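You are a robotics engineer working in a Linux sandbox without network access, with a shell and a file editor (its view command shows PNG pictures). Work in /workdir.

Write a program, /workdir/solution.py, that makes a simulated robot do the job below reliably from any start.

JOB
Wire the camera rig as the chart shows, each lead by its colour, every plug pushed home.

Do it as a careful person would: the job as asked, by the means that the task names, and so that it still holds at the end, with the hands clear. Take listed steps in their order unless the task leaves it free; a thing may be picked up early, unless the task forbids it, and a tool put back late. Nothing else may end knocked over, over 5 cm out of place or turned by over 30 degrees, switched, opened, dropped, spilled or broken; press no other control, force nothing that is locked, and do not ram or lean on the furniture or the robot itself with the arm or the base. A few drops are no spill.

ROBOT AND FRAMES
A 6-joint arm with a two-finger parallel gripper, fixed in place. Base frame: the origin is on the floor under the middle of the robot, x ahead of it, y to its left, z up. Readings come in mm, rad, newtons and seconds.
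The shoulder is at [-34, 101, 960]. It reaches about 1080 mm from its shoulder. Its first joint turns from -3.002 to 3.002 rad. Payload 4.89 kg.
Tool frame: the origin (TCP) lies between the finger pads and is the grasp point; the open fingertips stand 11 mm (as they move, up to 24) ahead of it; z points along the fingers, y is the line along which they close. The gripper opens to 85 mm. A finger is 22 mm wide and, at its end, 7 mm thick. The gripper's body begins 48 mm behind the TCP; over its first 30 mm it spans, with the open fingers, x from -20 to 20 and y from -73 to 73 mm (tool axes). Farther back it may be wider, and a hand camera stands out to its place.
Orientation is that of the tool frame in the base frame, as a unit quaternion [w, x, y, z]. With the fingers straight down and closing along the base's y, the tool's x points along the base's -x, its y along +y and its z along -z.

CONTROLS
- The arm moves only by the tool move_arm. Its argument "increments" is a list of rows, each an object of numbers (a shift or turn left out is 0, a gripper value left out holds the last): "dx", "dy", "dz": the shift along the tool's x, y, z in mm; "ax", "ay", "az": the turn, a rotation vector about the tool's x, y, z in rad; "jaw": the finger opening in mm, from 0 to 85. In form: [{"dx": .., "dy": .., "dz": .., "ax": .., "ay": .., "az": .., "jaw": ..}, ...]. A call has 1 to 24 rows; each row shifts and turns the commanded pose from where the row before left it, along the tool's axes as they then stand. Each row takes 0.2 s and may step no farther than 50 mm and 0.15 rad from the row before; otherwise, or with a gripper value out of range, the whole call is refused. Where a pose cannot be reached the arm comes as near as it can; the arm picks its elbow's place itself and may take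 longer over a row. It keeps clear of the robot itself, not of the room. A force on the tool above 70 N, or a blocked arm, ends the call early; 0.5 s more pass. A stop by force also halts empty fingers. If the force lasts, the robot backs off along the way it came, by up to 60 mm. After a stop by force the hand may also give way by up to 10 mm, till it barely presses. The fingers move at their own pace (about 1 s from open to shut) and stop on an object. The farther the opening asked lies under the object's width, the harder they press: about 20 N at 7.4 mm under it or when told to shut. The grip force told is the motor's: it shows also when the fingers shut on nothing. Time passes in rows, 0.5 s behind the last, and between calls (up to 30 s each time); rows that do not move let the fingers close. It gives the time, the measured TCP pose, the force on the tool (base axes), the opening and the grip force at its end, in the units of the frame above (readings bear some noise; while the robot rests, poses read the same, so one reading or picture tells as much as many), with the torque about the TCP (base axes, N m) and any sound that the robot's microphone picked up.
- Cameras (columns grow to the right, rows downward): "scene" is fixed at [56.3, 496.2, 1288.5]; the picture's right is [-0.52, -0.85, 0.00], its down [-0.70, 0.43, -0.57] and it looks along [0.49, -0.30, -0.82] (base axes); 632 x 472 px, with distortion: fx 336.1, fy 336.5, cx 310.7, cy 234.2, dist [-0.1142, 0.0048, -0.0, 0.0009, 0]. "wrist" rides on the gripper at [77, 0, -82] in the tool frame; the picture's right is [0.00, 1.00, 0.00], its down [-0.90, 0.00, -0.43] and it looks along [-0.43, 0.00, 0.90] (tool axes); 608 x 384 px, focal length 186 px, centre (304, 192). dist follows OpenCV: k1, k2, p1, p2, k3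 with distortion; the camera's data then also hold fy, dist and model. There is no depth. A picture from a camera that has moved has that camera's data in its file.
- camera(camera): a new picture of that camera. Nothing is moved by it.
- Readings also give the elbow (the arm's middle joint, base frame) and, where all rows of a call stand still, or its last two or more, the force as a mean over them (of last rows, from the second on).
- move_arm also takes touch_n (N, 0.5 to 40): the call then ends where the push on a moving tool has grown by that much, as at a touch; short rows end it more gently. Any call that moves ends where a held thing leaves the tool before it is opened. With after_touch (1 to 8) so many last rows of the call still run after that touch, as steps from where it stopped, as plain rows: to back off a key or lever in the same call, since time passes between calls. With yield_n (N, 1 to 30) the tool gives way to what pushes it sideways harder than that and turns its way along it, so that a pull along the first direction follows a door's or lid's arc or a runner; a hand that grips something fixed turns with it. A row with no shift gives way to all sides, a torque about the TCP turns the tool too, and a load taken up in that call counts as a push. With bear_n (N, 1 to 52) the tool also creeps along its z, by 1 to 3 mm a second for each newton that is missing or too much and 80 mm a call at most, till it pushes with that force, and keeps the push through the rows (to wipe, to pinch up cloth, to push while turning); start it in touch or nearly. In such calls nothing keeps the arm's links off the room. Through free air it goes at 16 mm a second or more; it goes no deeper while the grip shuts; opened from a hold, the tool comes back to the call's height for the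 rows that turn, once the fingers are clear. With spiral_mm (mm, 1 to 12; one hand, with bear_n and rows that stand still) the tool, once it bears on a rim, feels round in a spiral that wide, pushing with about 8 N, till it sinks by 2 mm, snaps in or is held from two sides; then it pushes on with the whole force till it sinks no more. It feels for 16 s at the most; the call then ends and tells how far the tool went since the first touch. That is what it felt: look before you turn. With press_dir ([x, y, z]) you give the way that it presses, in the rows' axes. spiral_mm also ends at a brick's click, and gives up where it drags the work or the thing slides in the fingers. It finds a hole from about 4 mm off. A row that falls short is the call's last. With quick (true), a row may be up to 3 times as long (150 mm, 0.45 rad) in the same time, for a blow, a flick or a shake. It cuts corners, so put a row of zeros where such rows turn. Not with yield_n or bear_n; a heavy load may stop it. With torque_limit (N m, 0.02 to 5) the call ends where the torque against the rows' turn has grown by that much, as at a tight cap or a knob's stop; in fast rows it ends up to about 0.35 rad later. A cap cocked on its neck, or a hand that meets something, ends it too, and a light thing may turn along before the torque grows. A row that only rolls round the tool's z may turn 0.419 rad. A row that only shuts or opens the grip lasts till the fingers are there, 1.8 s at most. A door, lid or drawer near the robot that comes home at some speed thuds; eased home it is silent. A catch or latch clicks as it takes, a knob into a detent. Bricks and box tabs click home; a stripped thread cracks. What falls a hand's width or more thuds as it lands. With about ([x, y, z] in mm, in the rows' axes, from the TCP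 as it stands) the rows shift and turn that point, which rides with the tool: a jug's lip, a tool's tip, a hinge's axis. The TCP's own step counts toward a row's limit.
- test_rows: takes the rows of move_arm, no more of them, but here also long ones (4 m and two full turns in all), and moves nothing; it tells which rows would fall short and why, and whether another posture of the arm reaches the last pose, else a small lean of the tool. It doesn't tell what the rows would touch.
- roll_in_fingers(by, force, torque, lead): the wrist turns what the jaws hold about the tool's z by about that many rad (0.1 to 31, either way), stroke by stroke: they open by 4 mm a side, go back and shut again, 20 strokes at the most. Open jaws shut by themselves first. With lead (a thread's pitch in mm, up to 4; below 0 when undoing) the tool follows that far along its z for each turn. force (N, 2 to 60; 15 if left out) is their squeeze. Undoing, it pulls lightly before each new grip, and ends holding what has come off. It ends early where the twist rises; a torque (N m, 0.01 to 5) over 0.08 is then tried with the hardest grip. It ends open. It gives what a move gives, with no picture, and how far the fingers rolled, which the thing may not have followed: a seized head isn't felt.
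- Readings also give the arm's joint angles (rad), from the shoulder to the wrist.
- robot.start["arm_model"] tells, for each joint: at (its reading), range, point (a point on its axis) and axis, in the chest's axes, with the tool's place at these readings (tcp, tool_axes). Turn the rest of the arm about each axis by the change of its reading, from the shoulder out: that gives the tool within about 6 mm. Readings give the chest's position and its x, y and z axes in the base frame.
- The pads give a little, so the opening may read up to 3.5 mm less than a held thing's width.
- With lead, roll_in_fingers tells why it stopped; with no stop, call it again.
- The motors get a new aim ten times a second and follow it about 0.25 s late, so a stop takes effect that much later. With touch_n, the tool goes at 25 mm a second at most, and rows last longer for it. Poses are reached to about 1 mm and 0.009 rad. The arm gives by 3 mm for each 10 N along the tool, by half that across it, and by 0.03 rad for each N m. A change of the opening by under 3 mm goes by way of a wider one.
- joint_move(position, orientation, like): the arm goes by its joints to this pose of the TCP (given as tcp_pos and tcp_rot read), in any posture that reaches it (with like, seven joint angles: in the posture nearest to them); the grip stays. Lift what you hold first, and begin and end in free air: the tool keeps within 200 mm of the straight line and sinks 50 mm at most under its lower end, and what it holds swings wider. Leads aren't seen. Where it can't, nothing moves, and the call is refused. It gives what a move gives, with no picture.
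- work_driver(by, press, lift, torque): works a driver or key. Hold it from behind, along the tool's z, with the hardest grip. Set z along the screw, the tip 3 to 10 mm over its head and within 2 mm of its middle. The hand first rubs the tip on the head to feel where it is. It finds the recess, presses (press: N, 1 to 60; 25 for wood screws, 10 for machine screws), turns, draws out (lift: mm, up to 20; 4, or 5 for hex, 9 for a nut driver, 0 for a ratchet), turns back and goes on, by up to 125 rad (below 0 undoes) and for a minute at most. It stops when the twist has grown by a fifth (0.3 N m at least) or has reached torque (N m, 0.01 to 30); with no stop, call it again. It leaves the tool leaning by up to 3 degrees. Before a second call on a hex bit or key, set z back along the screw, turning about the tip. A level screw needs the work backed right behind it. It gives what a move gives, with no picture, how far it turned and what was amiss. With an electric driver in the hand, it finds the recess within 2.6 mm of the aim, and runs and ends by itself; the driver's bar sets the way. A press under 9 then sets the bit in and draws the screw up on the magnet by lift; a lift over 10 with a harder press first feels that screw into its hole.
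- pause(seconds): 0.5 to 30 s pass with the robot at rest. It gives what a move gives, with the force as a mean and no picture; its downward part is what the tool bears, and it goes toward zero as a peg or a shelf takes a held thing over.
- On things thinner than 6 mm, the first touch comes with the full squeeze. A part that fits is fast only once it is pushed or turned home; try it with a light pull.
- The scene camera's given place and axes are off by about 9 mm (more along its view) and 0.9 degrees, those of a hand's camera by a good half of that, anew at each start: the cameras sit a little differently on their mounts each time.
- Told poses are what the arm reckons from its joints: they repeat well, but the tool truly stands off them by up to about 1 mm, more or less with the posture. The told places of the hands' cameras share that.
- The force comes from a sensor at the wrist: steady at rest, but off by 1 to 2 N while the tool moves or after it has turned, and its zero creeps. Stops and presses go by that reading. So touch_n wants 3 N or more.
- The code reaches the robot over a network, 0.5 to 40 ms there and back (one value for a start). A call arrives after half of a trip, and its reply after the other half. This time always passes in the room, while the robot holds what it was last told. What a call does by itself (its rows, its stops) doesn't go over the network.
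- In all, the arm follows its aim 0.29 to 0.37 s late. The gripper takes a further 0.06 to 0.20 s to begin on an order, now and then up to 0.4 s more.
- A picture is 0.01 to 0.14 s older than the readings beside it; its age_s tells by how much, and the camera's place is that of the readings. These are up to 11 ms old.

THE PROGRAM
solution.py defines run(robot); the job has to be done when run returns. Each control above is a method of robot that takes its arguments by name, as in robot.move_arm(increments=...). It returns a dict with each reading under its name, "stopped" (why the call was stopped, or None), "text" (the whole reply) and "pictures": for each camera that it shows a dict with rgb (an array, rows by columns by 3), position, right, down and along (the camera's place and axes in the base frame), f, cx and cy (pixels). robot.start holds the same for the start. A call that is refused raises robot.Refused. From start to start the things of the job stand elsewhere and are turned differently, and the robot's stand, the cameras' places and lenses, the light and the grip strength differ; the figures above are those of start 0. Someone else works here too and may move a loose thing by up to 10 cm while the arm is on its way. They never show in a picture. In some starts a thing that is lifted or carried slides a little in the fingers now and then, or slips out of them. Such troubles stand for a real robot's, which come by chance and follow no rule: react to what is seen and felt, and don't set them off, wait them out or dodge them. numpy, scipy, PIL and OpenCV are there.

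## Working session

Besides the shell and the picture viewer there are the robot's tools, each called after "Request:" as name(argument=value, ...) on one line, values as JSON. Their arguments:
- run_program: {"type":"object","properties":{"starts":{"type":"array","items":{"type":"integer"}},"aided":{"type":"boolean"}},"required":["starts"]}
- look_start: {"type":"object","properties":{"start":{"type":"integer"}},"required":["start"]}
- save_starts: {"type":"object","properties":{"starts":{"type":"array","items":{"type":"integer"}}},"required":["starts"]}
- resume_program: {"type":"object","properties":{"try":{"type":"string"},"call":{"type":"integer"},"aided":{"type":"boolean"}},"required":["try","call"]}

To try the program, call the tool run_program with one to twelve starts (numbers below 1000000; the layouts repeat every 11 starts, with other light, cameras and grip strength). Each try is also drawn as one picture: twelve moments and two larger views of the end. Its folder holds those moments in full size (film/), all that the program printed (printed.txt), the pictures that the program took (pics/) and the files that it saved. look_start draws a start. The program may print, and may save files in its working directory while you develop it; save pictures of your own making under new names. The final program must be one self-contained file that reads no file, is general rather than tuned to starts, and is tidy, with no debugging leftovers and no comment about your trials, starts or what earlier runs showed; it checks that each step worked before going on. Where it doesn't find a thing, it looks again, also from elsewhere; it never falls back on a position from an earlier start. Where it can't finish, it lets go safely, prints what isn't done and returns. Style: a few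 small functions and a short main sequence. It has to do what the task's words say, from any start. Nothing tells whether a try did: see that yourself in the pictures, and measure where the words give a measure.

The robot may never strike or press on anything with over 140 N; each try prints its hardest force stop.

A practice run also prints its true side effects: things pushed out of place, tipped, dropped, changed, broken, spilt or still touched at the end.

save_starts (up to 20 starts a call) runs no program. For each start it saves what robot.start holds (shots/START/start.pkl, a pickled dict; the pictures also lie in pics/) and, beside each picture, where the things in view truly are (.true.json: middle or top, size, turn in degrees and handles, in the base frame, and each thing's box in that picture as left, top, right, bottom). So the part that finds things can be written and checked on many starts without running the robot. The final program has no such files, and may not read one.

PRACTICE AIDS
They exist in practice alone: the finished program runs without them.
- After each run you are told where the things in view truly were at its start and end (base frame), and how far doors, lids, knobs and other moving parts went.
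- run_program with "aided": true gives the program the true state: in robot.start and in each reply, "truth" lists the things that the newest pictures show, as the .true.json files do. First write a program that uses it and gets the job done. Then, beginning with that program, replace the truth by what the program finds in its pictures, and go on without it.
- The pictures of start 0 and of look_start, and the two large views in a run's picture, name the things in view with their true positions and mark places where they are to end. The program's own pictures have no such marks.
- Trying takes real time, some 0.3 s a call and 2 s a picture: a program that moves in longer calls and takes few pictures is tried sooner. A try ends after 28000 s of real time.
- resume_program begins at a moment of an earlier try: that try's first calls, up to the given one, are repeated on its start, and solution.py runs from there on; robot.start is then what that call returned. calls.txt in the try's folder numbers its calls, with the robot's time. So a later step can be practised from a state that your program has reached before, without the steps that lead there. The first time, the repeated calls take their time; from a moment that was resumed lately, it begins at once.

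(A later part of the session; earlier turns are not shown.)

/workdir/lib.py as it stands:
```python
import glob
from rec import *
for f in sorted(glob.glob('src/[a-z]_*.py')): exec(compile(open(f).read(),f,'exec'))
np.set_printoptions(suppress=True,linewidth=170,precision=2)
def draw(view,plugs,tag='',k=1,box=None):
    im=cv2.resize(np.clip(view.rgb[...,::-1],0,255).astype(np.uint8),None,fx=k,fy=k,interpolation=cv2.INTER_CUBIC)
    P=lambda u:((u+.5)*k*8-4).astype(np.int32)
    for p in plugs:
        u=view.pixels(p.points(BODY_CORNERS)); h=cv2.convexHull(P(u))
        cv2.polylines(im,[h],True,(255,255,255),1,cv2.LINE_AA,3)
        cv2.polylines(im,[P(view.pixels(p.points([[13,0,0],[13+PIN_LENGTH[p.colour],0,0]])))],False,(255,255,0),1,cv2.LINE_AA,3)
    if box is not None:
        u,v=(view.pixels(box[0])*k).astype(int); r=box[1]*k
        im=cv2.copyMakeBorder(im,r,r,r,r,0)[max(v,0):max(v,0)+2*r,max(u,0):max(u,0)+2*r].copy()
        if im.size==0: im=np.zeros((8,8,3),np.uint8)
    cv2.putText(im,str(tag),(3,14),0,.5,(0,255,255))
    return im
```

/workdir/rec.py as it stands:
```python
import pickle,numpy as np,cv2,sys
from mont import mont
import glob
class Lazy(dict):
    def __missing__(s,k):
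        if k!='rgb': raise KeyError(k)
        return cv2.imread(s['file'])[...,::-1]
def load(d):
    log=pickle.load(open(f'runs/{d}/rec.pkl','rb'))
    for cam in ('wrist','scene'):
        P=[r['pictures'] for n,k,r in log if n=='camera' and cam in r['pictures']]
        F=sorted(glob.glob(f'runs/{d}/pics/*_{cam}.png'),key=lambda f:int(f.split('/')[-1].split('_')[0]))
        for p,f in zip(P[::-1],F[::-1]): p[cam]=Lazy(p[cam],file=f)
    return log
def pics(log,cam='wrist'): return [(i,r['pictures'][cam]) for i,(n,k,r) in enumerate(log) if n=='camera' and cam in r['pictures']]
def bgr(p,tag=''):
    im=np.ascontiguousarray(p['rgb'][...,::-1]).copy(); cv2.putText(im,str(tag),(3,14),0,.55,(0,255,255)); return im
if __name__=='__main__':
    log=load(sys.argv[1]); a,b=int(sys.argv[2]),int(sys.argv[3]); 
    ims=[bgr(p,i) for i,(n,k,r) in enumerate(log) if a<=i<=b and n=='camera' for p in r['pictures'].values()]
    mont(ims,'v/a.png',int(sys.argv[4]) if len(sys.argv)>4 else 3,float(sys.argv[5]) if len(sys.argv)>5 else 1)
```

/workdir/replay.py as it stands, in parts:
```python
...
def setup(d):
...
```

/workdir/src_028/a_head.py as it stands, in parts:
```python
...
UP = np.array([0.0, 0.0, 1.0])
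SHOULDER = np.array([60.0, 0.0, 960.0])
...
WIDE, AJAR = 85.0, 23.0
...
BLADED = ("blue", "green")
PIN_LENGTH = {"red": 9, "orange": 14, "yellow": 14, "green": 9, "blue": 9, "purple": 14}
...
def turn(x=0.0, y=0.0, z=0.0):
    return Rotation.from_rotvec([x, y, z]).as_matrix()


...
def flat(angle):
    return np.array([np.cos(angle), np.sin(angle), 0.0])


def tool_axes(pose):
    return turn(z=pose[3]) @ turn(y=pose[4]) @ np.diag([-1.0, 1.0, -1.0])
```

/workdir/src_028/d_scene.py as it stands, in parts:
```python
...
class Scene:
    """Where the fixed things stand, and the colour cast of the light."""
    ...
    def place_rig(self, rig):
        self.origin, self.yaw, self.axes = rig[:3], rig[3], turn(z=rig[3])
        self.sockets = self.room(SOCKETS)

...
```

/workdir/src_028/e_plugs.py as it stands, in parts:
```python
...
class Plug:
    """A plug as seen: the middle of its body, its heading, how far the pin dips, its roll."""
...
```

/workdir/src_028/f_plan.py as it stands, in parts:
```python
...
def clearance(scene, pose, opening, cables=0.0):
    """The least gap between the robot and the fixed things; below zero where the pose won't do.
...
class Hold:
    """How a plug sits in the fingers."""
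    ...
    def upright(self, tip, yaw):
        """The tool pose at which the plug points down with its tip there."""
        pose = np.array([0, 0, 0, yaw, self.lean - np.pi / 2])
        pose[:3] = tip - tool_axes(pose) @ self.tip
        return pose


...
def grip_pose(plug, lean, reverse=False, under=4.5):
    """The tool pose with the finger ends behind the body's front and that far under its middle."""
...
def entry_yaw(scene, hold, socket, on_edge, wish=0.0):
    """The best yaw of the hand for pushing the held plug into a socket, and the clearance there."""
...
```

```bash
cd /workdir; cat src/e_plugs.py; cat mk.sh; cat st1.py st2.py lg.py; ls runs | tail -40
```

```text
# ---------------------------------------------------------------- seeing plugs

BODY_CORNERS = np.array([[x * (13 - a), y * (7 - b), z * (7 - c)] for x in (-1, 1) for y in (-1, 1)
                         for z in (-1, 1) for a, b, c in 0.9 * (1 - np.eye(3))])


class Plug:
    """A plug as seen: the middle of its body, its heading, how far the pin dips, its roll."""

    def __init__(self, colour, state):
        self.colour, self.state = colour, np.array(state, float)
        self.misfit, self.others = 0.0, ()
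        self.place, self.heading = self.state[:3], wrap(self.state[3])
        self.dip, self.roll = self.state[4], wrap(4 * self.state[5]) / 4
        self.axes = turn(z=self.heading) @ turn(y=self.dip) @ turn(x=self.roll)

    def points(self, local):
        return np.asarray(local, float) @ self.axes.T + self.place

    def __repr__(self):  # DEV
        return "%s %s m%.3f" % (self.colour, np.r_[self.place, np.degrees([self.heading, self.dip, self.roll])].round(1), self.misfit)  # DEV


def colour_maps(scene, view):
    """For each colour, how much of each pixel it covers (0 to 1)."""
    if not hasattr(view, "covers"):
        rgb = view.rgb * scene.gain
        hue, chroma, saturation = hue_maps(rgb)
        grid = np.stack(np.meshgrid(*(np.arange(0.0, n, 2) for n in hue.shape[::-1])), -1)
        housing = np.isin(scene.surface(view, grid)[1], (3, 4)).astype(np.uint8)
        housing = cv2.dilate(cv2.resize(housing, hue.shape[::-1]), np.ones((5, 5))) > 0
        soft_hue, _, soft_saturation = hue_maps(cv2.GaussianBlur(rgb, (0, 0), 1.0))
        brightness = cv2.GaussianBlur(rgb.max(2), (0, 0), 0.7)
        view.covers, view.dark, faint = {}, brightness < 42, np.clip(0.42 * brightness, 5, 16)
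        for colour in HUES:
            match = hue_match(hue, colour) & (chroma > 0.4 * faint)
            if colour == "blue":
                match &= ~housing | (soft_hue + 30 * soft_saturation > 232.5)
            amount = cv2.GaussianBlur(np.where(match, chroma, 0), (0, 0), 0.5)
            strong = amount * (saturation > (0.45 if colour in ("red", "orange", "yellow") else 0.24))
            level = cv2.dilate(strong, cv2.getStructuringElement(cv2.MORPH_ELLIPSE, (5, 5)))
            view.covers[colour] = np.clip(amount / np.maximum(level, faint), 0, 1) * (level > 0.8 * faint)
    return view.covers


def hull_depth(corners, pixels):
    """How far, in pixels, each pixel lies inside the convex hull of the corners."""
    hull = corners[cv2.convexHull(corners.astype(np.float32), returnPoints=False)[:, 0]]
    sides = np.roll(hull, -1, 0) - hull
    inward = np.column_stack([-sides[:, 1], sides[:, 0]]) / (np.linalg.norm(sides, axis=1, keepdims=True) + 1e-9)
    return (pixels @ inward.T - (hull * inward).sum(1)).min(1)


def rod_depth(view, ends, radii, pixels):
    """The same for a round, tapering rod."""
    a, b = view.pixels(ends)
    part = np.clip((pixels - a) @ (b - a) / ((b - a) @ (b - a) + 1e-9), 0, 1)
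    radius = (radii[0] + part * (radii[1] - radii[0])) * view.f / ((ends[0] - view.place) @ view.axes[:, 2])
    return radius - np.linalg.norm(pixels - a - part[:, None] * (b - a), axis=1)


class Patch:
    """The pixels round a plug in one picture."""

    def __init__(self, scene, view, colour, place, radius=32):
        covers = colour_maps(scene, view)
        self.view, self.scale = view, view.f / max((place - view.place) @ view.axes[:, 2], 40)
        u, v = view.pixels(place)
        reach = radius * self.scale * np.hypot(1, np.linalg.norm([u, v] - view.middle) / view.f)
        rows, columns = np.indices(view.dark.shape)
        hidden = view.dark | (sum(covers[c] for c in HUES if c != colour) > 0.4)
        use = (np.hypot(columns - u, rows - v) < reach) & (~hidden | (covers[colour] > 0.5))
        self.pixels = np.column_stack([columns[use], rows[use]]).astype(float)
        self.cover = np.clip(covers[colour][use] * 1.25 - 0.125, 0, 1)

    def misses(self, plugs, blur):
        """The plugs' outline, softened by `blur` mm, against the colour seen."""
        view, soft, depths, pins = self.view, max(0.35, blur * self.scale), [], []
        for plug in plugs:
            depths += [hull_depth(view.pixels(plug.points(BODY_CORNERS)), self.pixels),
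                       rod_depth(view, plug.points([[-13, 0, 0], [-22, 0, 0]]), (3.8, 2.7), self.pixels)]
            pin = rod_depth(view, plug.points([[15, 0, 0], [22, 0, 0]]), (PIN_SPAN[plug.colour],) * 2, self.pixels)
            pins.append(np.clip(pin + 0.5, 0, 1) * ((view.place - plug.points([13, 0, 0])) @ plug.axes[:, 0] > 0))
        misses = 0.5 + 0.5 * np.tanh(np.max(depths, 0) / soft / 2) - self.cover
        return misses * (1 - np.max(pins, 0) * (misses > 0)) / self.scale


def rough_misfit(patches, plugs):
    return sum(np.sum(patch.misses(plugs, 1.0) ** 2) for patch in patches)


def fit_plug(patches, guess, slack, others=()):
    """Fit a plug to the patches, beside any others of its colour.

    `slack` is how far it may be off: ahead, aside, up, heading, dip, roll.
    """
    free = np.flatnonzero(slack)
    slack = np.asarray(slack, float)[free]

    def plug_at(x):
        change = np.zeros(6)
        change[free] = x * slack
        change[:3] = turn(z=guess.heading) @ change[:3]
        return Plug(guess.colour, guess.state + change)

    def misses(x, blur):
        return np.concatenate([patch.misses([plug_at(x), *others], blur) for patch in patches] + [x])

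    x = np.zeros(len(free))
    for blur in (1.5, 0.2):
        x = least_squares(lambda y: misses(y - 1, blur), x + 1, diff_step=0.004, max_nfev=14, ftol=1e-3).x - 1
    plug = plug_at(x)
    plug.misfit, plug.others = np.sum(misses(x, blur) ** 2) / len(patches) / 400, others
    return plug


def fit_pair(scene, patches, blob):
    """Both plugs of a lead, lying side by side where a single one was fitted; the rear one first."""
    def lying(heading, ahead, aside):
        return Plug(blob.colour, [*(blob.place + turn(z=heading) @ [ahead, aside, 0])[:2], scene.table + 7, heading, 0, 0])

    def refined(a, b):
        for slack in ([6, 4, 0, 0.4, 0, 0],) * 4 + ([3, 3, 2, 0.2, 0.1, 0.3],) * 2:
            a, b = b, fit_plug(patches, a, slack, [b])
        return a, b

    pairs = [(lying(heading, ahead, 7.5), lying(heading, -ahead, -7.5))
             for heading in np.arange(16) * np.pi / 8 for ahead in (-6, 0, 6)]
    pairs += [(lying(blob.heading, 0, 0), lying(blob.heading, ahead, aside))
              for ahead in range(-30, 31, 10) for aside in (-26, -18, 18, 26)]
    pairs.sort(key=lambda pair: rough_misfit(patches, pair))
    pair = min((refined(*pair) for pair in pairs[:2]), key=lambda pair: pair[1].misfit)
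    return sorted(pair, key=lambda plug: plug.place @ flat(pair[0].heading))


def filled(scene, view, plug):
    """The share of a plug's body that shows its colour, not counting a cable across it."""
    pixels = view.pixels(plug.points([[x, y, 0] for x in (-9, -4.5, 0, 4.5, 9) for y in (-4, 0, 4)]))
    shown = {colour: sample(cover, pixels) > 0.5 for colour, cover in colour_maps(scene, view).items()}
    own = shown.pop(plug.colour)
    return own.sum() / max(np.sum(own | ~np.any(list(shown.values()), 0)), 11)


def back_to_front(scene, view, plug):
    """Whether the cable's colour shows where the plug's pin is taken to be."""
    pixels = view.pixels(plug.points([[x, y, 0] for x in (19, 21, 23) for y in (-1, 0, 1)]))
    return sample(colour_maps(scene, view)[plug.colour], pixels).mean() > 0.25


def standing(scene, colour, socket, proud=0.0):
    return Plug(colour, [*scene.sockets[socket] + (13 + proud) * UP, scene.yaw, np.pi / 2, 0])


def thick_places(scene, view, colour):
    """Where a colour shows on the table in a patch as thick as a plug, the thickest first."""
    mask = (colour_maps(scene, view)[colour] > 0.5).astype(np.uint8)
    thickness = cv2.GaussianBlur(cv2.distanceTransform(mask, cv2.DIST_L2, 5), (0, 0), 1.0)
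    peaks = np.argwhere((thickness == cv2.dilate(thickness, np.ones((5, 5)))) & (thickness > 1.4))
    peaks = peaks[np.argsort(-thickness[tuple(peaks.T)])]
    pixels = peaks[:, ::-1].astype(float)
    places, boxes = scene.surface(view, pixels, 7.0)
    radii = thickness[tuple(peaks.T)] * ((places - view.place) @ view.axes[:, 2]) / view.f
    good = (radii > 4.2) & (radii < 18) & (boxes < 1) & (scene.edge_distance(places) > -5)
    for socket in scene.filled_sockets(colour):
        good &= rod_depth(view, scene.sockets[socket] + [0 * UP, 35 * UP], (10, 10), pixels) < 0
    return places[good & scene.before_chart(view, places)]


def spot_plugs(scene, views, colour):
    """The loose plugs of a colour in pictures from above, taken as lying flat."""
    sights = [(view, place) for view in views for place in thick_places(scene, view, colour)]
    plugs = []
    for view, place in sorted(sights, key=lambda s: (s[1] - s[0].place) @ s[0].axes[:, 2] // 40
                              + np.linalg.norm(s[1] - s[0].place) // 40):
        if any(np.linalg.norm(place - plug.place) < 13 for plug in plugs):
            continue
        patches = [Patch(scene, view, colour, place)]
        turned = [Plug(colour, [*place, heading, 0, 0]) for heading in np.arange(12) * np.pi / 6]
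        turned.sort(key=lambda plug: rough_misfit(patches, [plug]))
        fits = [fit_plug(patches, plug, [6, 6, 0, 0.5, 0, 0]) for plug in turned[:3]]
        plug = min(fits, key=lambda plug: plug.misfit)
        if filled(scene, view, plug) > 0.6 and all(np.linalg.norm(plug.place - p.place) > 11 for p in plugs):
            plugs.append(plug)
    return plugs


def lead_masks(scene, view):
    """For each colour, the pixels of the table that differ from its plain top by that hue."""
    grid = np.stack(np.meshgrid(*(np.arange(0.0, n, 2) for n in view.rgb.shape[1::-1])), -1)
    points, boxes = scene.surface(view, grid, 3.0)
    table = (boxes < 0) & (scene.edge_distance(points) > 10) & (np.abs(points - view.place)[..., 1] < 290)
    table[table] = scene.before_chart(view, points[table], 16)
    table = (cv2.resize(table.astype(np.uint8), view.rgb.shape[1::-1]) > 0) & (view.rgb.max(2) > 35)
    rgb = view.rgb / np.median(view.rgb[table], 0) * 160 if table.any() else view.rgb
    hue, chroma, _ = hue_maps(cv2.GaussianBlur(rgb, (0, 0), 0.6))
    strong = table & (chroma > np.maximum(13, 0.5 * cv2.dilate(chroma, np.ones((5, 5)))))
    masks = {}
    for colour in HUES:
        _, labels, stats, _ = cv2.connectedComponentsWithStats((strong & hue_match(hue, colour)).astype(np.uint8))
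        masks[colour] = ((labels > 0) & (stats[labels, cv2.CC_STAT_AREA] > 14)).astype(np.uint8)
    return masks


def cuts(view, masks):
    """For each colour, how many times the other leads cut across it in a picture."""
    def tone(mask, blur):
        weight = cv2.GaussianBlur(mask.astype(np.float32), (0, 0), blur)[..., None]
        return cv2.GaussianBlur(rgb * mask[..., None], (0, 0), blur) / (weight + 1e-6)

    rgb = cv2.GaussianBlur(view.rgb, (0, 0), 0.5)
    rgb -= 0.5 * rgb.mean(2, keepdims=True)
    near = [cv2.dilate(mask, np.ones((7, 7))) > 0 for mask in masks.values()]
    gaps = [np.where(zone, np.linalg.norm(rgb - tone(mask, 5), axis=2), 1e3) for zone, mask in zip(near, masks.values())]
    nearest = np.argmin([1.25 * np.linalg.norm(rgb - tone(sum(near) == 0, 8), axis=2), *gaps], 0)
    counts = {}
    for k, colour in enumerate(masks, 1):
        _, pieces, stats, _ = cv2.connectedComponentsWithStats(np.uint8(nearest == k))
        own = (pieces > 0) & (stats[pieces, cv2.CC_STAT_AREA] > 12)
        bridges = cv2.dilate(np.uint8(nearest > 0), np.ones((3, 3))) & cv2.dilate(np.uint8(own), np.ones((13, 13)))
        counts[colour] = len(set(pieces[own])) - len(set(cv2.connectedComponents(bridges)[1][own]))
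    return counts


class Leads:
    """The leads as seen from above: points on each, its loose plugs, and how often other leads lie across it."""

    def __init__(self, scene, views):
        self.scene, self.views = scene, views
        self.points, self.plugs, self.covered = {}, {}, {}
        masks = [lead_masks(scene, view) for view in views]
        counts = [cuts(view, mask) for view, mask in zip(views, masks)]
        for colour in HUES:
            self.points[colour] = np.vstack([view.on_level(np.argwhere(mask[colour])[:, ::-1], scene.table + 3)
                                             for view, mask in zip(views, masks)])
            self.plugs[colour] = spot_plugs(scene, views, colour) if scene.empty_sockets(colour) else []
            fullest = np.argsort([mask[colour].sum() for mask in masks])[-2:]
            self.covered[colour] = min(counts[k][colour] for k in fullest)

    def space(self, colour, plug=None):
        """A function that tells the free space at places, once that lead, or only that plug of it, is gone."""
        def staying(points, other):
            points = np.reshape(points, (-1, 3))
            if other == colour and plug:
                x, y, _ = ((points - plug.place) @ turn(z=plug.heading)).T
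                return points[(np.abs(x + 25) > 55) | (np.abs(y) > 13 + np.clip(-0.3 * (x + 20), 0, None)), :2]
            return points[:0 if other == colour else None, :2]

        outline = [[x, y, 0] for x in (-12, 0, 12) for y in (-7, 7)] + [[25, 0, 0]]
        cables = cKDTree(np.vstack([SHOULDER[:2], *(staying(self.points[c], c) for c in HUES)]))
        plugs = cKDTree(np.vstack([SHOULDER[:2], *(staying([p.points(outline) for p in self.plugs[c]], c) for c in HUES)]))
        scene = self.scene
        return lambda places: np.min([cables.query(places[..., :2])[0], 0.7 * plugs.query(places[..., :2])[0] - 5,
                                      scene.edge_distance(places) - 10, scene.rig_distance(places) - 15,
                                      scene.chart_distance(places) - 15], 0)


def crowding(scene, views, plug, along, heights):
    """How much of the room for the fingers beside a plug is taken, at those heights from its middle."""
    spots = np.array([[x, side * y, z] for x in np.arange(*along, 1.5) for side in (-1, 1)
                      for y in np.arange(11.5, 20, 1.5) for z in heights])
    spots = plug.place + spots @ turn(z=plug.heading).T
    taken = [np.min([sample(colour_maps(scene, view)[colour], view.pixels(spots)) for view in views], 0)
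             for colour in HUES]
    for other in plug.others:
        x, y, _ = ((spots - other.place) @ other.axes).T
        taken.append((x > 0) & (x < 15 + PIN_LENGTH[other.colour]) & (np.abs(y) < PIN_SPAN[other.colour] + 2))
    return np.mean(np.max(taken, 0) > 0.6)


def blade_on_edge(hold, views):
    """Whether the held plug's blade stands across the line of the jaws, by where its edges show."""
    def edges(view, y):
        spots = [[x, side * (y + out), 0] for x in (16, 17.5, 19, 20.5) for side in (-1, 1) for out in (-1.1, 1.1)]
        shades = np.log(sample(view.rgb.mean(2), hold.view.pixels(hold.seen.points(spots))) + 12).reshape(4, 2, 2)
        return np.abs(np.diff(shades, axis=2).mean(0)).min()

    print("   blade", *("%.2f/%.2f" % (edges(view, 2.3), edges(view, 6.1)) for view in views))  # DEV
    return sum(edges(view, 2.3) - edges(view, 6.1) for view in views) > 0
cat src/[a-z]_*.py src/dev.py > solution.py; python3 -m pyflakes solution.py 2>/dev/null | grep -v "REC\|traceback\|'time'\|redefinition"; python3 -c "import ast;ast.parse(open('solution.py').read())"; date
# every push: run, call, socket, try, snap, depth, foot height over home after letting go, order of filled sockets
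import re,sys,glob,numpy as np
from rec import load
COL={0:'blue',6:'blue',2:'yellow',7:'yellow',3:'purple',8:'purple',5:'red',9:'red',1:'green',10:'green',4:'orange',11:'orange'}
for d in sys.argv[1:]:
    try: log=load(d)
    except Exception as e: print(d,e); continue
    t=open(f'runs/{d}/log.txt').read()
    ins=re.findall(r'in (\d+) yaw (\S+) (.*?) depth (\S+) sank (\S+)',t)
    calls=[i for i,(n,k,r) in enumerate(log) if 'spiral_mm' in k]
    out=[]
    for (s,y,h,dep,sank),i in zip(ins,calls):
        s=int(s); c=COL[s]; home=(770 if c in('yellow','purple','orange') else 775)+(20 if s>5 else 0)
        def foot(j):
            p=log[i][2]['tcp_pos']
            T=[x for x in log[j][2].get('truth') or [] if x['name']==c+' plug' and np.hypot(x['centre'][0]-p[0],x['centre'][1]-p[1])<45]
            return '%d'%(T[0]['foot_top_z'][0]-home) if T else '?'
        f0,f1=foot(i),foot(min(i+2,len(log)-1))
        ok=h=='snap' and f1 in('0','1','-1','?')
        out.append(f"{s}" if ok and float(dep)>(14.2 if home%20==10 else 9.2) else f"[{s}@{i} {'S' if h=='snap' else '-'} d{dep} f{f0}/{f1}]")
    print(d,' '.join(out))
# history of each seated plug's foot height over home, where it ever is 2 mm or more proud after being let go
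import re,sys,numpy as np
from rec import load
COL={0:'blue',6:'blue',2:'yellow',7:'yellow',3:'purple',8:'purple',5:'red',9:'red',1:'green',10:'green',4:'orange',11:'orange'}
for d in sys.argv[1:]:
    try: log=load(d)
    except Exception as e: continue
    t=open(f'runs/{d}/log.txt').read()
    ins=re.findall(r'in (\d+) yaw (\S+) (.*?) depth (\S+) sank (\S+)',t)
    calls=[i for i,(n,k,r) in enumerate(log) if 'spiral_mm' in k]
    last={int(s[0]):i for s,i in zip(ins,calls)}
    for s,i in last.items():
        c=COL[s]; home=(770 if c in('yellow','purple','orange') else 775)+(20 if s>5 else 0); p=log[i][2]['tcp_pos']; h=[]
        for j in range(i,len(log)):
            T=[x for x in log[j][2].get('truth') or [] if x['name']==c+' plug' and np.hypot(x['centre'][0]-p[0],x['centre'][1]-p[1])<45]
            if T and (not h or h[-1][1]!=T[0]['foot_top_z'][0]-home): h.append((j,int(T[0]['foot_top_z'][0]-home)))
        if h and max(v for j,v in h)>=2: print(d,s,' '.join('%d:%+d'%x for x in h[:14]))
# one line per step
import re,sys
for d in sys.argv[1:]:
    a=None
    if ':' in d: d,a=d.split(':',1)
    t=open(f'runs/{d}/log.txt').read(); print('==',d)
    out=[]
    for st in re.split(r'\n(?=\[\d+\])',t)[1:]:
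        L=st.split('\n'); o=re.match(r'\[(\d+)\]',L[0]).group(1)+' n%d'%len(eval(L[0][L[0].index('s [')+2:]))
        for l in L[1:]:
            l=l.strip()
            if m:=re.match(r'seen (\w+) \[(.*?)\] m\S+ (\S+)',l): o+=' %s(%s)%s'%(m[1][:2],','.join('%.0f'%float(x) for x in m[2].split()),'' if float(m[3])>.9 else 'f'+m[3])
            elif m:=re.match(r'crowd (\S+) (\S+)',l): o+=('' if m[1]==m[2]=='0.00' else f' c{m[1]}/{m[2]}')
            elif m:=re.match(r'lean (\S+)',l): o+=' L'+m[1] if m[1][0] in '01' else ''
            elif m:=re.match(r'again \[(.*?)\] (\S+)',l):
                v=[float(x) for x in m[1].split()]
                if max(map(abs,v))>2 or float(m[2])<.8: o+=' a(%.0f,%.0f)%s'%(v[0],v[1],'' if float(m[2])>.8 else 'f'+m[2])
            elif m:=re.match(r'in (\d+) yaw (\S+) (\S+) depth (\S+) sank (\S+)',l): o+=f' in{m[1]}y{float(m[2]):.1f}'+(f'OK{m[4]}' if m[3]=='snap' else f'FAIL d{m[4]} s{m[5]}')
            elif l.startswith('square'): o+=' sq?' if 'False' in l else ''
            elif l.startswith('top'): o=re.sub('( T){1,2}$','',o)+' t'+l[4:]
            elif 'STOP' in l and 'as much as was asked' in l: o+=' T'
            elif 'SHORT' in l: o+=' SHORT'
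            elif m:=re.match(r'shift \((\w+), \[(\S+), (\S+)\], (\S+), (\S+)\)',l): o+=' >%s%.0f,%.0f,%s,L%s'%('R' if m[1]=='True' else '',float(m[2]),float(m[3]),m[4],m[5])
            elif re.match(r'([a-z]-?\d+ ?)*$',l) or l.startswith(('land','blade')): pass
            else: o+=' |'+re.sub(r'\s+',' ',l)[:70]
        out.append(o)
    print('\n'.join(eval('out[%s]'%a) if a else out))
023_start30
023_start33
023_start36
024_start37
024_start38
024_start39
024_start40
024_start41
024_start42
024_start43
024_start44
024_start45
024_start46
024_start47
025_start48
025_start49
025_start50
025_start51
025_start52
025_start53
025_start54
025_start55
025_start58
025_start59
025_start62
025_start69
026_start58
027_start49
028_start49
028_start58
028_start69
028_start70
028_start71
028_start72
028_start73
028_start74
028_start75
028_start76
028_start77
028_start78
```

```bash
cd /workdir; cat replay.py | head -60; cat mkx.py; python3 lg.py 028_start72 | cut -c1-220 | head -30
```

```text
# rebuilds scene + views from a recorded run
from lib import *
import re
def views_of(log,idx,mount): return [View(log[i][2]['pictures']['wrist'],mount) for i in idx]
def setup(d):
    log=load(d); P=[i for i,p in pics(log)]
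    t=open(f'runs/{d}/log.txt').read()
    steps=[int(m) for m in re.findall(r'^\[(\d+)\]',t,re.M)]
    import io,contextlib
    o=0
    while guess_rig(views_of(log,P[o:o+1],np.zeros(6))[0]) is None: o+=1
    v=views_of(log,P[o:o+6],np.zeros(6))
    with contextlib.redirect_stdout(io.StringIO()):
        rig,mount=fit_rig_and_mount(v,guess_rig(v[0]),np.zeros(6))
    v=views_of(log,P[o:o+11],mount); scene=Scene(rig,v)
    scene.wiring={'blue':(6,0),'yellow':(7,2),'purple':(8,3),'red':(9,5),'green':(10,1),'orange':(11,4)}
    return log,P,steps,mount,scene
def ortho(scene,views,res=1.0,z=3):
    xs=scene.front+np.arange(470,-10,-res); ys=scene.middle+np.arange(560,-560,-res)
    g=np.stack(np.broadcast_arrays(xs[:,None],ys[None],scene.table+z),-1)
    out=np.zeros(g.shape,np.float32); best=np.full(g.shape[:2],1e9)
    for v in views:
        px=v.pixels(g).astype(np.float32); im=cv2.remap(v.rgb*scene.gain,px,None,cv2.INTER_CUBIC)
        ok=(px[...,0]>0)&(px[...,0]<607)&(px[...,1]>0)&(px[...,1]<383)&(cv2.remap(cv2.erode(v.rgb.max(2),np.ones((5,5))),px,None,1)>0)
        c=np.abs(g[...,1]-v.place[1])+.01*np.abs(px[...,1]-120)+(px[...,1]>235)*150
        u=ok&(c<best); out[u]=im[u]; best[u]=c[u]
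    return np.clip(out[...,::-1]*1.25,0,255).astype(np.uint8)
if __name__=='__main__':
    ims=[]
    for a in sys.argv[1:]:
        d,sel=a.split(':',1); log,P,steps,mount,scene=setup(d)
        for s in eval('steps[%s]'%sel) if ':' in sel else [steps[int(k)] for k in sel.split(',')]:
            v=views_of(log,[i for i in P if i<s][-5:],mount); im=ortho(scene,v,1.4); cv2.putText(im,d+' '+str(s),(3,14),0,.55,(0,255,255)); ims.append(im)
    mont(ims,'v/a.png',2,1)
# mkx.py RUN call : experiment that goes on with the held plug from that call (the picture from aloft)
from replay import *
d,c=sys.argv[1],int(sys.argv[2]); log,P,steps,mount,scene=setup(d)
t=open(f'runs/{d}/log.txt').read()
s0=max(s for s in steps if s<c); st=t[t.index('[%d]'%s0):]
plugged=eval(st[st.index('s [')+2:st.index('\n')]); m=re.search(r'in (\d+) yaw (\S+)',st); socket,yaw=int(m[1]),float(m[2])
colour=[k for k,v in scene.wiring.items() if socket in v][0]
j=min(i for i in P if i>c); r=log[j-1][2]; w,x,y,z=r['tcp_rot']; A=Rotation.from_quat([x,y,z,w]).as_matrix()
tip=A.T@(scene.sockets[socket]+32*UP-r['tcp_pos'])*[1,0,1]; pin=A.T@-UP; place=tip-(13+PIN_LENGTH[colour])*pin
open('x_case.py','w').write(f'''
def run(robot):
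    np.set_printoptions(suppress=True, precision=1, linewidth=200)
    arm = Arm(robot); arm.mount = np.array({mount.tolist()})
    scene = Scene.__new__(Scene); scene.place_rig(np.array({[*scene.origin.tolist(),float(scene.yaw)]}))
    scene.table, scene.gain, scene.front, scene.middle = {scene.table}, np.array({scene.gain.tolist()}, np.float32), {scene.front}, {scene.middle}
    scene.wiring, scene.plugged = {scene.wiring}, dict.fromkeys({plugged})
    hold = Hold.__new__(Hold); hold.colour, hold.on_edge, hold.reversed = "{colour}", {abs(yaw)>1}, False
    hold.place, hold.tip, hold.lean = np.array({place.tolist()}), np.array({tip.tolist()}), {np.arctan2(pin[2],abs(pin[0]))}
    plug_in(arm, scene, hold, {socket}, {yaw})
    arm.look()
    arm.move(raised(arm.pose, 80), [*scene.origin + [75, 0, 186], 0, 0], rest=1)
    arm.look()
''')
print(colour,socket,yaw,plugged,tip,place)
== 028_start72
38 n0 pu(612,514,747,-176,2,-2) c0.00/0.04 >530,556,-176,L0.8 T sq? t0.4/0.1 in8y2.0OK14.5
83 n1 pu(728,432,746,53,2,-6) >734,424,37,L0.8 sq? t1.8/1.9 in3y-0.8OK14.4
129 n2 ye(569,-310,747,-155,1,6) L1.05 t1.5/1.5 in7y0.0OK14.6
169 n3 ye(703,462,747,87,1,-6) >722,424,35,L0.8 sq? t2.1/2.0 in2y-0.8OK14.7
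213 n4 bl(608,-185,746,-155,2,9) c0.00/0.04 >530,-224,-155,L1.05 T t1.2/1.2 in6y-1.6OK9.6
261 n5 bl(558,529,747,120,2,7) c0.08/0.06 >530,556,120,L0.92 |slide 8 a(-10,0) t0.7/0.8 in0y-1.6OK10.3
310 n6 re(490,-106,747,162,0,4) L1.05 t0.8/1.1 in9y0.4OK9.7
349 n7 re(618,-143,747,-125,2,6) >578,-176,-125,L0.92 a(-21,-1) T a(-7,-0) T |no grip [-10.2 -16.4 2. 0. 0. ] 24.8
390 n7 re(597,-148,746,-130,1,7) >530,-152,-130,L0.92 T a(-16,-2) T a(-4,-1) T a(-4,0) |no grip [ -8.8 -13.2 1.5 0. 0. ] 24.8
431 n7 re(549,-129,746,-148,2,7) >494,-116,-166,L0.92 T a(-29,0)f0.00 |no grip [-0.4 0.5 -0.6 0. 0. ] 0.0
463 n7 re(530,-102,746,-159,2,7) >590,-116,166,L0.92 T a(13,3) a(3,-0) sq? t1.0/1.1 in5y0.8OK10.1
512 n8 or(481,439,747,-157,1,1) L1.05 t1.2/1.3 in11y-2.0OK14.4
551 n9 or(650,-279,747,-117,1,4) L0.8 sq? t2.9/2.8 in4y-1.6OK14.4
588 n10 gr(471,392,747,-162,0,-2) L1.05 sq? t0.8/0.7 in10y-1.6OK9.6
627 n11 gr(615,-230,746,-113,2,-6) |shift None
642 n11 |start over green |[645] HEARD pop sq? t0.0/0.0 in10y-1.6OK9.5
674 n11 gr(555,-196,746,-131,2,10) |shift None
689 n11 gr(555,-196,746,-131,3,10) |shift None
704 n11 |start over green |[707] HEARD pop sq? t-0.3/-0.3 T in10y1.6OK9.9
739 n11 gr(708,-164,746,-96,3,10) |shift None
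755 n11 gr(707,-164,746,-97,3,-5) |shift None
771 n11 |start over green |[774] HEARD pop sq? t0.1/0.0 T in10y1.6OK9.9
806 n11 gr(645,-158,746,-119,3,9) |shift None
822 n11 gr(645,-158,746,-119,3,10) |shift None
838 n11 |start over green |[841] HEARD pop sq? t6.9/-0.1 T in10y1.6OK10.1
873 n11 gr(743,-166,746,-87,4,8) |shift None
889 n11 gr(743,-166,746,-87,4,8) |shift None
905 n11 gr(729,10,713,-139,-58,-40)f0.00
920 n11 gr(741,-161,752,79,36,-19) c0.00/0.05 |shift None
```

```bash
cd /workdir; for d in runs/024_* runs/025_* runs/028_*; do echo -n "$(basename $d) "; grep -m1 '^cal' $d/log.txt | cut -c1-60; done; python3 st1.py $(ls runs | grep -E '^02[458]_')
```

```text
024_start37 cal [601.5 205.2 784.6  -0.1  -5.6   3.8   1.9  -0.   -0.   
024_start38 cal [555.2 151.1 783.6   0.1   2.2   4.6   9.5   0.    0.   
024_start39 cal [527.1 118.7 784.    0.1   0.6  -2.7   3.4   0.   -0.   
024_start40 cal [617.9 194.9 783.5  -0.    0.3   4.6  -0.3   0.   -0.   
024_start41 cal [674.7  49.  784.   -0.    0.8   0.5   5.4  -0.    0.   
024_start42 cal [610.8  72.4 784.6  -0.   -3.2   2.    6.1  -0.    0.   
024_start43 cal [716.9  66.1 782.8  -0.1   2.   -0.4   5.3  -0.   -0.   
024_start44 cal [536.7 260.6 784.2  -0.1   2.9  -3.5  -4.4  -0.   -0.   
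024_start45 cal [571.4  93.4 783.7   0.1  -2.9  -1.5   4.7   0.   -0.   
024_start46 cal [615.9  71.7 783.6  -0.1   4.2   0.4   2.    0.    0.   
024_start47 cal [698.5  75.9 783.9   0.   -0.5   1.8   6.6  -0.    0.   
025_start48 cal [601.6 202.6 784.1  -0.1  -2.1   2.4 -11.4  -0.   -0.   
025_start49 cal [556.  151.  784.1   0.1  -0.8   4.6  -9.3   0.   -0.   
025_start50 cal [525.9 118.7 784.    0.1   3.8   1.7  -9.9  -0.   -0.   
025_start51 cal [618.  196.5 783.7  -0.    0.6  -2.1  -3.2  -0.   -0.   
025_start52 cal [672.8  48.7 784.9  -0.   -1.2  -2.6   8.7  -0.   -0.   
025_start53 cal [611.9  71.4 783.9  -0.1   0.9   7.1   1.6  -0.   -0.   
025_start54 cal [716.8  68.3 784.3  -0.1  -1.3  -2.8  -1.2  -0.   -0.   
025_start55 cal [538.1 262.1 784.   -0.1  -1.4   1.5   2.7  -0.    0.   
025_start58 cal [697.3  76.  784.3   0.   -0.4  -0.6   8.3  -0.    0.   
025_start59 cal [600.5 204.6 783.9  -0.1  -0.9   0.4 -10.2   0.    0.   
025_start62 cal [617.7 195.  784.   -0.    1.6   1.6  -3.8   0.   -0.   
025_start69 cal [697.5  77.  783.6   0.    1.4   4.7   6.9  -0.   -0.   
028_start49 cal [556.  150.9 784.1   0.1  -0.9   4.6  -9.4   0.   -0.   
028_start58 cal [697.3  76.  783.9   0.   -0.5  -0.7   8.7  -0.    0.   
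028_start69 cal [697.4  76.9 783.8   0.    1.4   4.8   6.7  -0.   -0.   
028_start70 cal [600.6 203.3 784.5  -0.1   1.   -1.7   3.1   0.    0.   
028_start71 cal [556.8 150.2 783.9   0.1   1.6  -3.9   2.   -0.   -0.   
028_start72 cal [523.8 119.  783.6   0.1  -0.2  -1.    0.3  -0.    0.   
028_start73 cal [617.5 197.1 784.2  -0.    4.3   3.   -6.8  -0.    0.   
028_start74 cal [672.8  49.2 784.   -0.   -1.1   0.6  -4.7  -0.    0.   
028_start75 cal [611.3  71.8 784.   -0.    3.    4.5  -3.2  -0.    0.   
028_start76 cal [716.5  66.  782.9  -0.1  -1.7  -4.   -1.2   0.   -0.   
028_start77 cal [537.8 262.5 783.8  -0.1  -0.8  -3.9  -0.   -0.    0.   
028_start78 cal [570.   94.  783.9   0.1   0.2  -3.9  -4.4   0.   -0.   
024_start37 9 5 8 3 [7@250 S d14.0 f0/0] [7@267 S d14.2 f0/0] 2 6 0 10 1 11 4
024_start38 9 5 8 3 10 1 11 4 7 2 6 0
024_start39 9 5 [10@150 - d-0.1 f9/73] 10 10 1 8 3 [11@399 S d14.2 f0/0] 4 7 2 6 0
024_start40 9 5 10 1 11 4 7 2 8 3 6 0
024_start41 9 5 11 [4@185 - d8.6 f5/6] 4 10 1 8 3 6 0 7 2
024_start42 8 3 7 2 6 [0@285 S d9.2 f0/0] 9 5 10 1 11 4
024_start43 8 [3@114 S d14.1 f0/1] 3 7 2 6 0 9 5 10 1 [11@547 S d13.3 f1/1] [11@564 - d13.6 f2/2] 11 4
024_start44 8 3 7 2 6 0 9 5 10 1 11 4
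024_start45 9 5 10 1 11 4 [8@326 - d10.6 f3/2] 8 3 [7@430 - d10.3 f4/4] 7 2 6 0
024_start46 9 5 10 1 11 4 8 3 7 2 6 0
024_start47 [Errno 2] No such file or directory: 'runs/024_start47/rec.pkl'
025_start48 9 5 10 1 11 4 8 3 7 2 [6@524 S d9.1 f0/0] [6@541 S d8.4 f1/1] 6 0
025_start49 9 5 8 3 [10@316 - d10.8 f1/1] 10 1 7 2 [6@509 - d7.5 f2/2] [6@526 - d5.2 f6/7] [6@542 - d7.4 f2/2] 6 0 11 [4@693 S d14.1 f0/0] [4@710 - d11.5 f3/3] [4@726 - d14.6 f0/0] 1 5
025_start50 9 5 10 1 8 3 11 4 7 [2@438 S d14.2 f0/0] 6 0
025_start51 9 5 10 1 11 4 7 [2@369 - d13.1 f2/3] 2 8 3 6 0
025_start52 9 5 11 [4@184 - d10.3 f4/5] 4 10 1 8 3 6 0 7 2
025_start53 8 3 7 2 6 0 9 5 10 1 11 4
025_start54 8 3 7 2 6 0 9 5 10 1 11 4
025_start55 8 3 7 [2@183 S d14.0 f0/0] 2 6 0 9 5 10 [1@510 - d8.9 f0/1] [1@527 - d9.4 f0/1] [1@543 S d9.2 f0/1] 11 4
025_start58 9 5 8 [3@211 S d14.2 f1/2] 7 2 6 0 10 1 [11@516 - d8.1 f5/6] [11@533 S d13.6 f1/1] 4 8 [3@647 - d12.3 f3/3] [3@664 - d12.9 f2/3] [3@680 - d11.1 f3/4] [3@697 - d11.7 f3/3] [3@756 - d7.7 f5/6] [3@773 - d8.7 f5/6] [3@789 - d10.3 f5/6] [3@806 - d10.5 f4/5] [3@861 - d5.2 f7/9] [3@878 - d10.2 f5/6] [3@894 - d14.9 f2/3] [3@911 - d15.4 f2/3] 1 7 2 8 8 8 [6@1283 - d2.3 f7/76] [6@1297 - d0.3 f9/76] [6@1310 - d2.3 f7/75] [6@1324 - d0.1 f9/104] [6@1463 - d0.4 f9/75] [6@1477 - d0.0 f9/75] [6@1490 - d0.2 f9/75] [6@1504 - d0.1 f9/104] [8@1558 - d59.3 f-51/-50] [8@1617 - d17.9 f-13/-38] [8@1674 - d47.5 f-40/-36] [8@1732 - d45.0 f-38/-37] [8@1790 - d17.3 f-12/-20] [8@1806 - d10.4 f-23/-22] [8@1822 - d13.0 f-31/-42] [8@1933 - d17.1 f-11/-9] [8@1949 - d5.2 f-5/-6] [8@1965 - d0.2 f-7/31] [8@1977 - d0.4 f-7/104]
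025_start59 9 5 10 1 11 4 8 3 [7@442 - d12.9 f2/2] 7 2 6 0
025_start62 9 [5@105 - d6.0 f?/?] 5 10 1 11 4 7 2 8 [3@553 - d12.1 f2/3] 3 6 [0@670 - d6.9 f4/4] 0
025_start69 9 5 8 [3@207 S d13.5 f1/2] 3 7 [2@302 S d13.5 f1/3] [2@318 - d11.0 f4/4] [2@334 - d12.7 f2/3] 2 9 5 6 0 11 4 10 1
028_start49 [8@62 S d14.2 f0/0] 3 6 0 7 2 9 5 11 4 10 [1@517 S d9.1 f0/0]
028_start58 8 3 9 5 6 0 [7@325 S d14.0 f0/0] 2 11 4 10 [1@570 - d8.9 f1/1] [1@586 - d6.6 f3/3] [1@601 - d9.8 f0/1] [1@616 - d11.0 f0/1] [1@670 S d9.2 f0/1] 6 0
028_start69 8 3 9 5 6 0 7 2 11 4 [10@539 - d0.5 f9/78] [10@553 - d0.2 f9/77] [10@565 - d0.1 f9/78] [10@578 - d0.0 f9/108] [10@680 - d0.5 f9/74] [10@692 S d9.0 f0/0] 1
028_start70 8 3 [7@150 - d10.1 f4/5] 7 2 6 0 9 5 [11@434 S d13.0 f0/0] 11 4 [10@549 S d8.0 f0/0] 10 1
028_start71 8 3 6 0 7 [2@271 S d14.2 f0/0] 9 5 [11@396 - d13.4 f2/3] [11@411 S d14.6 f1/2] 4 10 1
028_start72 8 3 7 2 6 0 9 5 11 4 10 10 10 10 10 10 [10@1073 - d9.5 f1/1] [10@1090 - d-2.8 f11/106] 10 10 10
028_start73 8 3 [7@159 S d14.0 f0/0] [2@206 - d9.7 f4/5] 2 6 0 9 5 10 1 11 4
028_start74 9 5 11 4 8 8 [3@338 S d14.2 f0/0] 6 0 7 2 [10@545 - d4.1 f7/73] [10@557 - d1.0 f8/76] [10@569 - d1.1 f8/76] [10@581 S d9.1 f0/0] [1@627 S d9.2 f0/0]
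028_start75 8 3 [7@165 - d0.2 f12/43] [7@176 - d8.1 f5/7] 7 2 [6@268 S d7.9 f2/1] [6@283 S d9.1 f0/0] 0 [9@377 - d10.5 f?/?] 9 5 [11@474 S d14.2 f0/0] 4 10 1
028_start76 8 3 7 2 6 0 9 5 11 4 10 [1@555 S d8.9 f0/1]
028_start77 8 [3@96 S d14.1 f0/0] 7 [2@179 - d10.2 f4/5] 2 6 0 9 5 10 [1@473 S d7.9 f2/2] 1 11 4
028_start78 8 3 7 2 6 0 9 5 11 [4@444 - d9.9 f4/5] 4 10 1
```

```bash
cd /workdir; cat lib.py; cat > gaps.py <<'E'
from replay import *
import pickle,os
if not os.path.exists('scenes.pkl'):
    S={}
    for d in ['028_start77','028_start78','024_start46','028_start69','028_start70','028_start71','028_start72','028_start73','028_start74','028_start75','028_start76']:
        log,P,steps,mount,scene=setup(d); S[d]=dict(rig=[*scene.origin,scene.yaw],table=scene.table,front=scene.front,middle=scene.middle,wiring=scene.wiring)
    pickle.dump(S,open('scenes.pkl','wb'))
S=pickle.load(open('scenes.pkl','rb'))
def mk(s):
    scene=Scene.__new__(Scene); scene.place_rig(np.array(s['rig'])); scene.table,scene.front,scene.middle,scene.wiring=s['table'],s['front'],s['middle'],s['wiring']; scene.plugged={}
    return scene
if __name__=='__main__':
  for d,s in S.items():
    scene=mk(s); print(d,np.round(s['rig'],2),s['front'])
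    for colour,(dev,hub) in scene.wiring.items():
        for socket in (dev,hub):
            scene.plugged=dict.fromkeys(k for k in range(12) if k!=socket and k!=hub)
            plug=Plug(colour,[600,400,747,0,0,0]); o=[]
            for lean in (1.05,.92,.8,.68):
                pose=grip_pose(plug,lean); hold=Hold(plug,pose[:3],tool_axes(pose))
                o.append([entry_yaw(scene,hold,socket,e)[1] for e in ({True,False} if colour in BLADED else {True})])
            o=np.array(o)
            if o[0].min()<=1: print('   ',colour,socket,o.round(1).tolist())
E
python3 gaps.py
```

```text
import glob
from rec import *
for f in sorted(glob.glob('src/[a-z]_*.py')): exec(compile(open(f).read(),f,'exec'))
np.set_printoptions(suppress=True,linewidth=170,precision=2)
def draw(view,plugs,tag='',k=1,box=None):
    im=cv2.resize(np.clip(view.rgb[...,::-1],0,255).astype(np.uint8),None,fx=k,fy=k,interpolation=cv2.INTER_CUBIC)
    P=lambda u:((u+.5)*k*8-4).astype(np.int32)
    for p in plugs:
        u=view.pixels(p.points(BODY_CORNERS)); h=cv2.convexHull(P(u))
        cv2.polylines(im,[h],True,(255,255,255),1,cv2.LINE_AA,3)
        cv2.polylines(im,[P(view.pixels(p.points([[13,0,0],[13+PIN_LENGTH[p.colour],0,0]])))],False,(255,255,0),1,cv2.LINE_AA,3)
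    if box is not None:
        u,v=(view.pixels(box[0])*k).astype(int); r=box[1]*k
        im=cv2.copyMakeBorder(im,r,r,r,r,0)[max(v,0):max(v,0)+2*r,max(u,0):max(u,0)+2*r].copy()
        if im.size==0: im=np.zeros((8,8,3),np.uint8)
    cv2.putText(im,str(tag),(3,14),0,.5,(0,255,255))
    return im
028_start77 [537.78 262.5  783.77  -0.1 ] 457.776600407081
028_start78 [570.04  94.03 783.94   0.14] 457.03590072731333
024_start46 [615.94  71.7  783.63  -0.08] 506.93782494694733
028_start69 [697.37  76.93 783.82   0.  ] 556.3736199085314
028_start70 [600.59 203.33 784.47  -0.07] 505.59007225859
028_start71 [556.78 150.22 783.95   0.08] 456.77957625473346
028_start72 [523.77 119.   783.63   0.07] 405.7745779874068
    green 1 [[-1.0, 9.2], [-1.0, 9.1], [-1.0, 6.4], [-1.0, 4.2]]
028_start73 [617.47 197.1  784.24  -0.02] 507.4724153736678
028_start74 [672.85  49.2  784.03  -0.04] 556.8475021526527
028_start75 [611.3   71.85 784.01  -0.05] 506.30382287377165
028_start76 [716.45  65.99 782.92  -0.06] 606.4500335977636
```

```bash
cd /workdir; cat > gaps2.py <<'E'
from gaps import *
def terms(pose):
    axes = tool_axes(pose)
    wrist = pose[:3] - 242.1 * axes[:, 2]
    x, y, z = wrist - SHOULDER
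    pan = np.arctan2(y, x) - np.arcsin(134 / np.hypot(x, y))
    tip, swing, spin = Rotation.from_matrix(turn(z=pose[3] - pan) @ turn(y=pose[4])).as_euler("YXZ")
    link = 100 * (np.cos(tip) * flat(pan) - np.sin(tip) * UP)
    out, up = (wrist - link - SHOULDER) @ flat(pan), z - link[2]
    bend = np.arccos((out ** 2 + up ** 2 - 425 ** 2 - 392 ** 2) / (2 * 425 * 392))
    lift = np.arctan2(out, up) - np.arctan2(392 * np.sin(bend), 425 + 392 * np.cos(bend))
    return np.round([np.hypot(x,y),np.hypot(out,up),spin,swing,bend,lift,lift+bend-tip],2)
if __name__=='__main__':
  for d in ('028_start72','028_start77','028_start71'):
    scene=mk(S[d])
    for socket,colour in ((1,'green'),(0,'blue')):
      for lean in (1.05,.92,.8):
        plug=Plug(colour,[600,400,747,0,0,0]);pose=grip_pose(plug,lean); hold=Hold(plug,pose[:3],tool_axes(pose))
        home = scene.sockets[socket] - (PIN_LENGTH[hold.colour] - 4) * UP
        scene.plugged=dict.fromkeys(k for k in range(12) if k!=socket)
        print(d,socket,lean,terms(hold.upright(home,scene.yaw)),[round(clearance(scene,hold.upright(home,scene.yaw+np.pi*k),AJAR,c),1) for k in (0,1,-1) for c in (0,35)])
E
python3 gaps2.py; grep -l "SHORT" runs/02[458]*/log.txt | xargs grep -h SHORT | cut -c1-200 | sed 's/\[[0-9]*\]//' | sed 's/[0-9.]\+/N/g' | sort | uniq -c; grep -h "in 1 yaw" runs/*_start{6,17,28,39,50}/log.txt
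```

```text
028_start72 1 1.05 [370.68 259.44  -0.07  -0.04   2.5    0.37   3.39] [-1, -1, np.float64(-10.9), np.float64(-17.0), np.float64(-10.9), np.float64(-17.0)]
028_start72 1 0.92 [345.7  239.22  -0.07  -0.05   2.55   0.47   3.67] [-1, -1, np.float64(-15.9), np.float64(-15.9), np.float64(-15.9), np.float64(-15.9)]
028_start72 1 0.8 [325.29 227.92  -0.07  -0.07   2.58   0.59   3.94] [-1, -1, np.float64(-14.5), np.float64(-24.1), np.float64(-14.5), np.float64(-24.1)]
028_start72 0 1.05 [395.11 285.07  -0.19  -0.11   2.43   0.4    3.34] [np.float64(9.2), np.float64(9.2), np.float64(-12.1), np.float64(-19.0), np.float64(-12.1), np.float64(-19.0)]
028_start72 0 0.92 [371.78 266.57  -0.19  -0.14   2.48   0.48   3.6 ] [np.float64(9.3), np.float64(9.3), np.float64(-17.7), np.float64(-17.7), np.float64(-17.7), np.float64(-17.7)]
028_start72 0 0.8 [352.87 256.44  -0.19  -0.18   2.51   0.59   3.85] [-1, -1, np.float64(-16.0), np.float64(-25.5), np.float64(-16.0), np.float64(-25.5)]
028_start77 1 1.05 [494.49 386.3   -0.55  -0.29   2.16   0.5    3.1 ] [np.float64(9.2), np.float64(9.2), np.float64(-10.9), np.float64(-17.0), np.float64(-10.9), np.float64(-17.0)]
028_start77 1 0.92 [477.32 372.62  -0.54  -0.38   2.2    0.56   3.3 ] [np.float64(9.3), np.float64(9.3), np.float64(-15.9), np.float64(-15.9), np.float64(-15.9), np.float64(-15.9)]
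028_start77 1 0.8 [463.83 365.45  -0.53  -0.45   2.22   0.62   3.49] [np.float64(9.3), np.float64(9.3), np.float64(-14.5), np.float64(-24.1), np.float64(-14.5), np.float64(-24.1)]
028_start77 0 1.05 [534.23 426.55  -0.63  -0.32   2.05   0.55   3.01] [np.float64(9.2), np.float64(9.2), np.float64(-12.1), np.float64(-19.0), np.float64(-12.1), np.float64(-19.0)]
028_start77 0 0.92 [518.38 413.79  -0.62  -0.42   2.08   0.6    3.19] [np.float64(9.3), np.float64(9.3), np.float64(-17.7), np.float64(-17.7), np.float64(-17.7), np.float64(-17.7)]
028_start77 0 0.8 [505.99 407.01  -0.6   -0.5    2.1    0.66   3.37] [np.float64(9.3), np.float64(9.3), np.float64(-16.0), np.float64(-25.5), np.float64(-16.0), np.float64(-25.5)]
028_start71 1 1.05 [413.87 305.21  -0.12  -0.07   2.38   0.42   3.32] [np.float64(9.2), np.float64(9.2), np.float64(-10.9), np.float64(-17.0), np.float64(-10.9), np.float64(-17.0)]
028_start71 1 0.92 [389.07 285.55  -0.12  -0.09   2.43   0.5    3.58] [np.float64(9.3), np.float64(9.3), np.float64(-15.9), np.float64(-15.9), np.float64(-15.9), np.float64(-15.9)]
028_start71 1 0.8 [368.77 274.14  -0.11  -0.11   2.46   0.6    3.82] [np.float64(9.3), np.float64(9.3), np.float64(-14.5), np.float64(-24.1), np.float64(-14.5), np.float64(-24.1)]
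028_start71 0 1.05 [438.69 330.86  -0.23  -0.13   2.31   0.45   3.26] [np.float64(9.2), np.float64(9.2), np.float64(-12.1), np.float64(-19.0), np.float64(-12.1), np.float64(-19.0)]
028_start71 0 0.92 [415.37 312.61  -0.22  -0.17   2.36   0.52   3.51] [np.float64(9.3), np.float64(9.3), np.float64(-17.7), np.float64(-17.7), np.float64(-17.7), np.float64(-17.7)]
028_start71 0 0.8 [396.43 302.18  -0.21  -0.2    2.39   0.6    3.74] [np.float64(9.3), np.float64(9.3), np.float64(-16.0), np.float64(-25.5), np.float64(-16.0), np.float64(-25.5)]
     62     SHORT ['out of reach, approached as far as the arm can: row N (row N: joint N at its end (N is at the shoulder); short by N mm and N rad)']
   in 1 yaw 1.57 snap depth 6.7 sank 9.0 [-1.1  2.7] 14.0
   in 1 yaw 1.57 snap depth 7.0 sank 8.8 [-0.8  1.9] 14.0
   in 1 yaw 1.57 snap depth 7.4 sank 7.2 [-0.9 -1.7] 14.1
   in 1 yaw 1.57 snap depth 6.3 sank 7.3 [ 0.2 -0.5] 14.1
   in 1 yaw -1.57 snap depth 6.8 sank 7.6 [-1.4  0.5] 13.9
   in 1 yaw 0.00 snap depth 9.6 sank 8.5 [-2.2  0.2] 14.0
   in 1 yaw 0.00 snap depth 9.7 sank 6.7 [-2.1  0.4] 14.1
```

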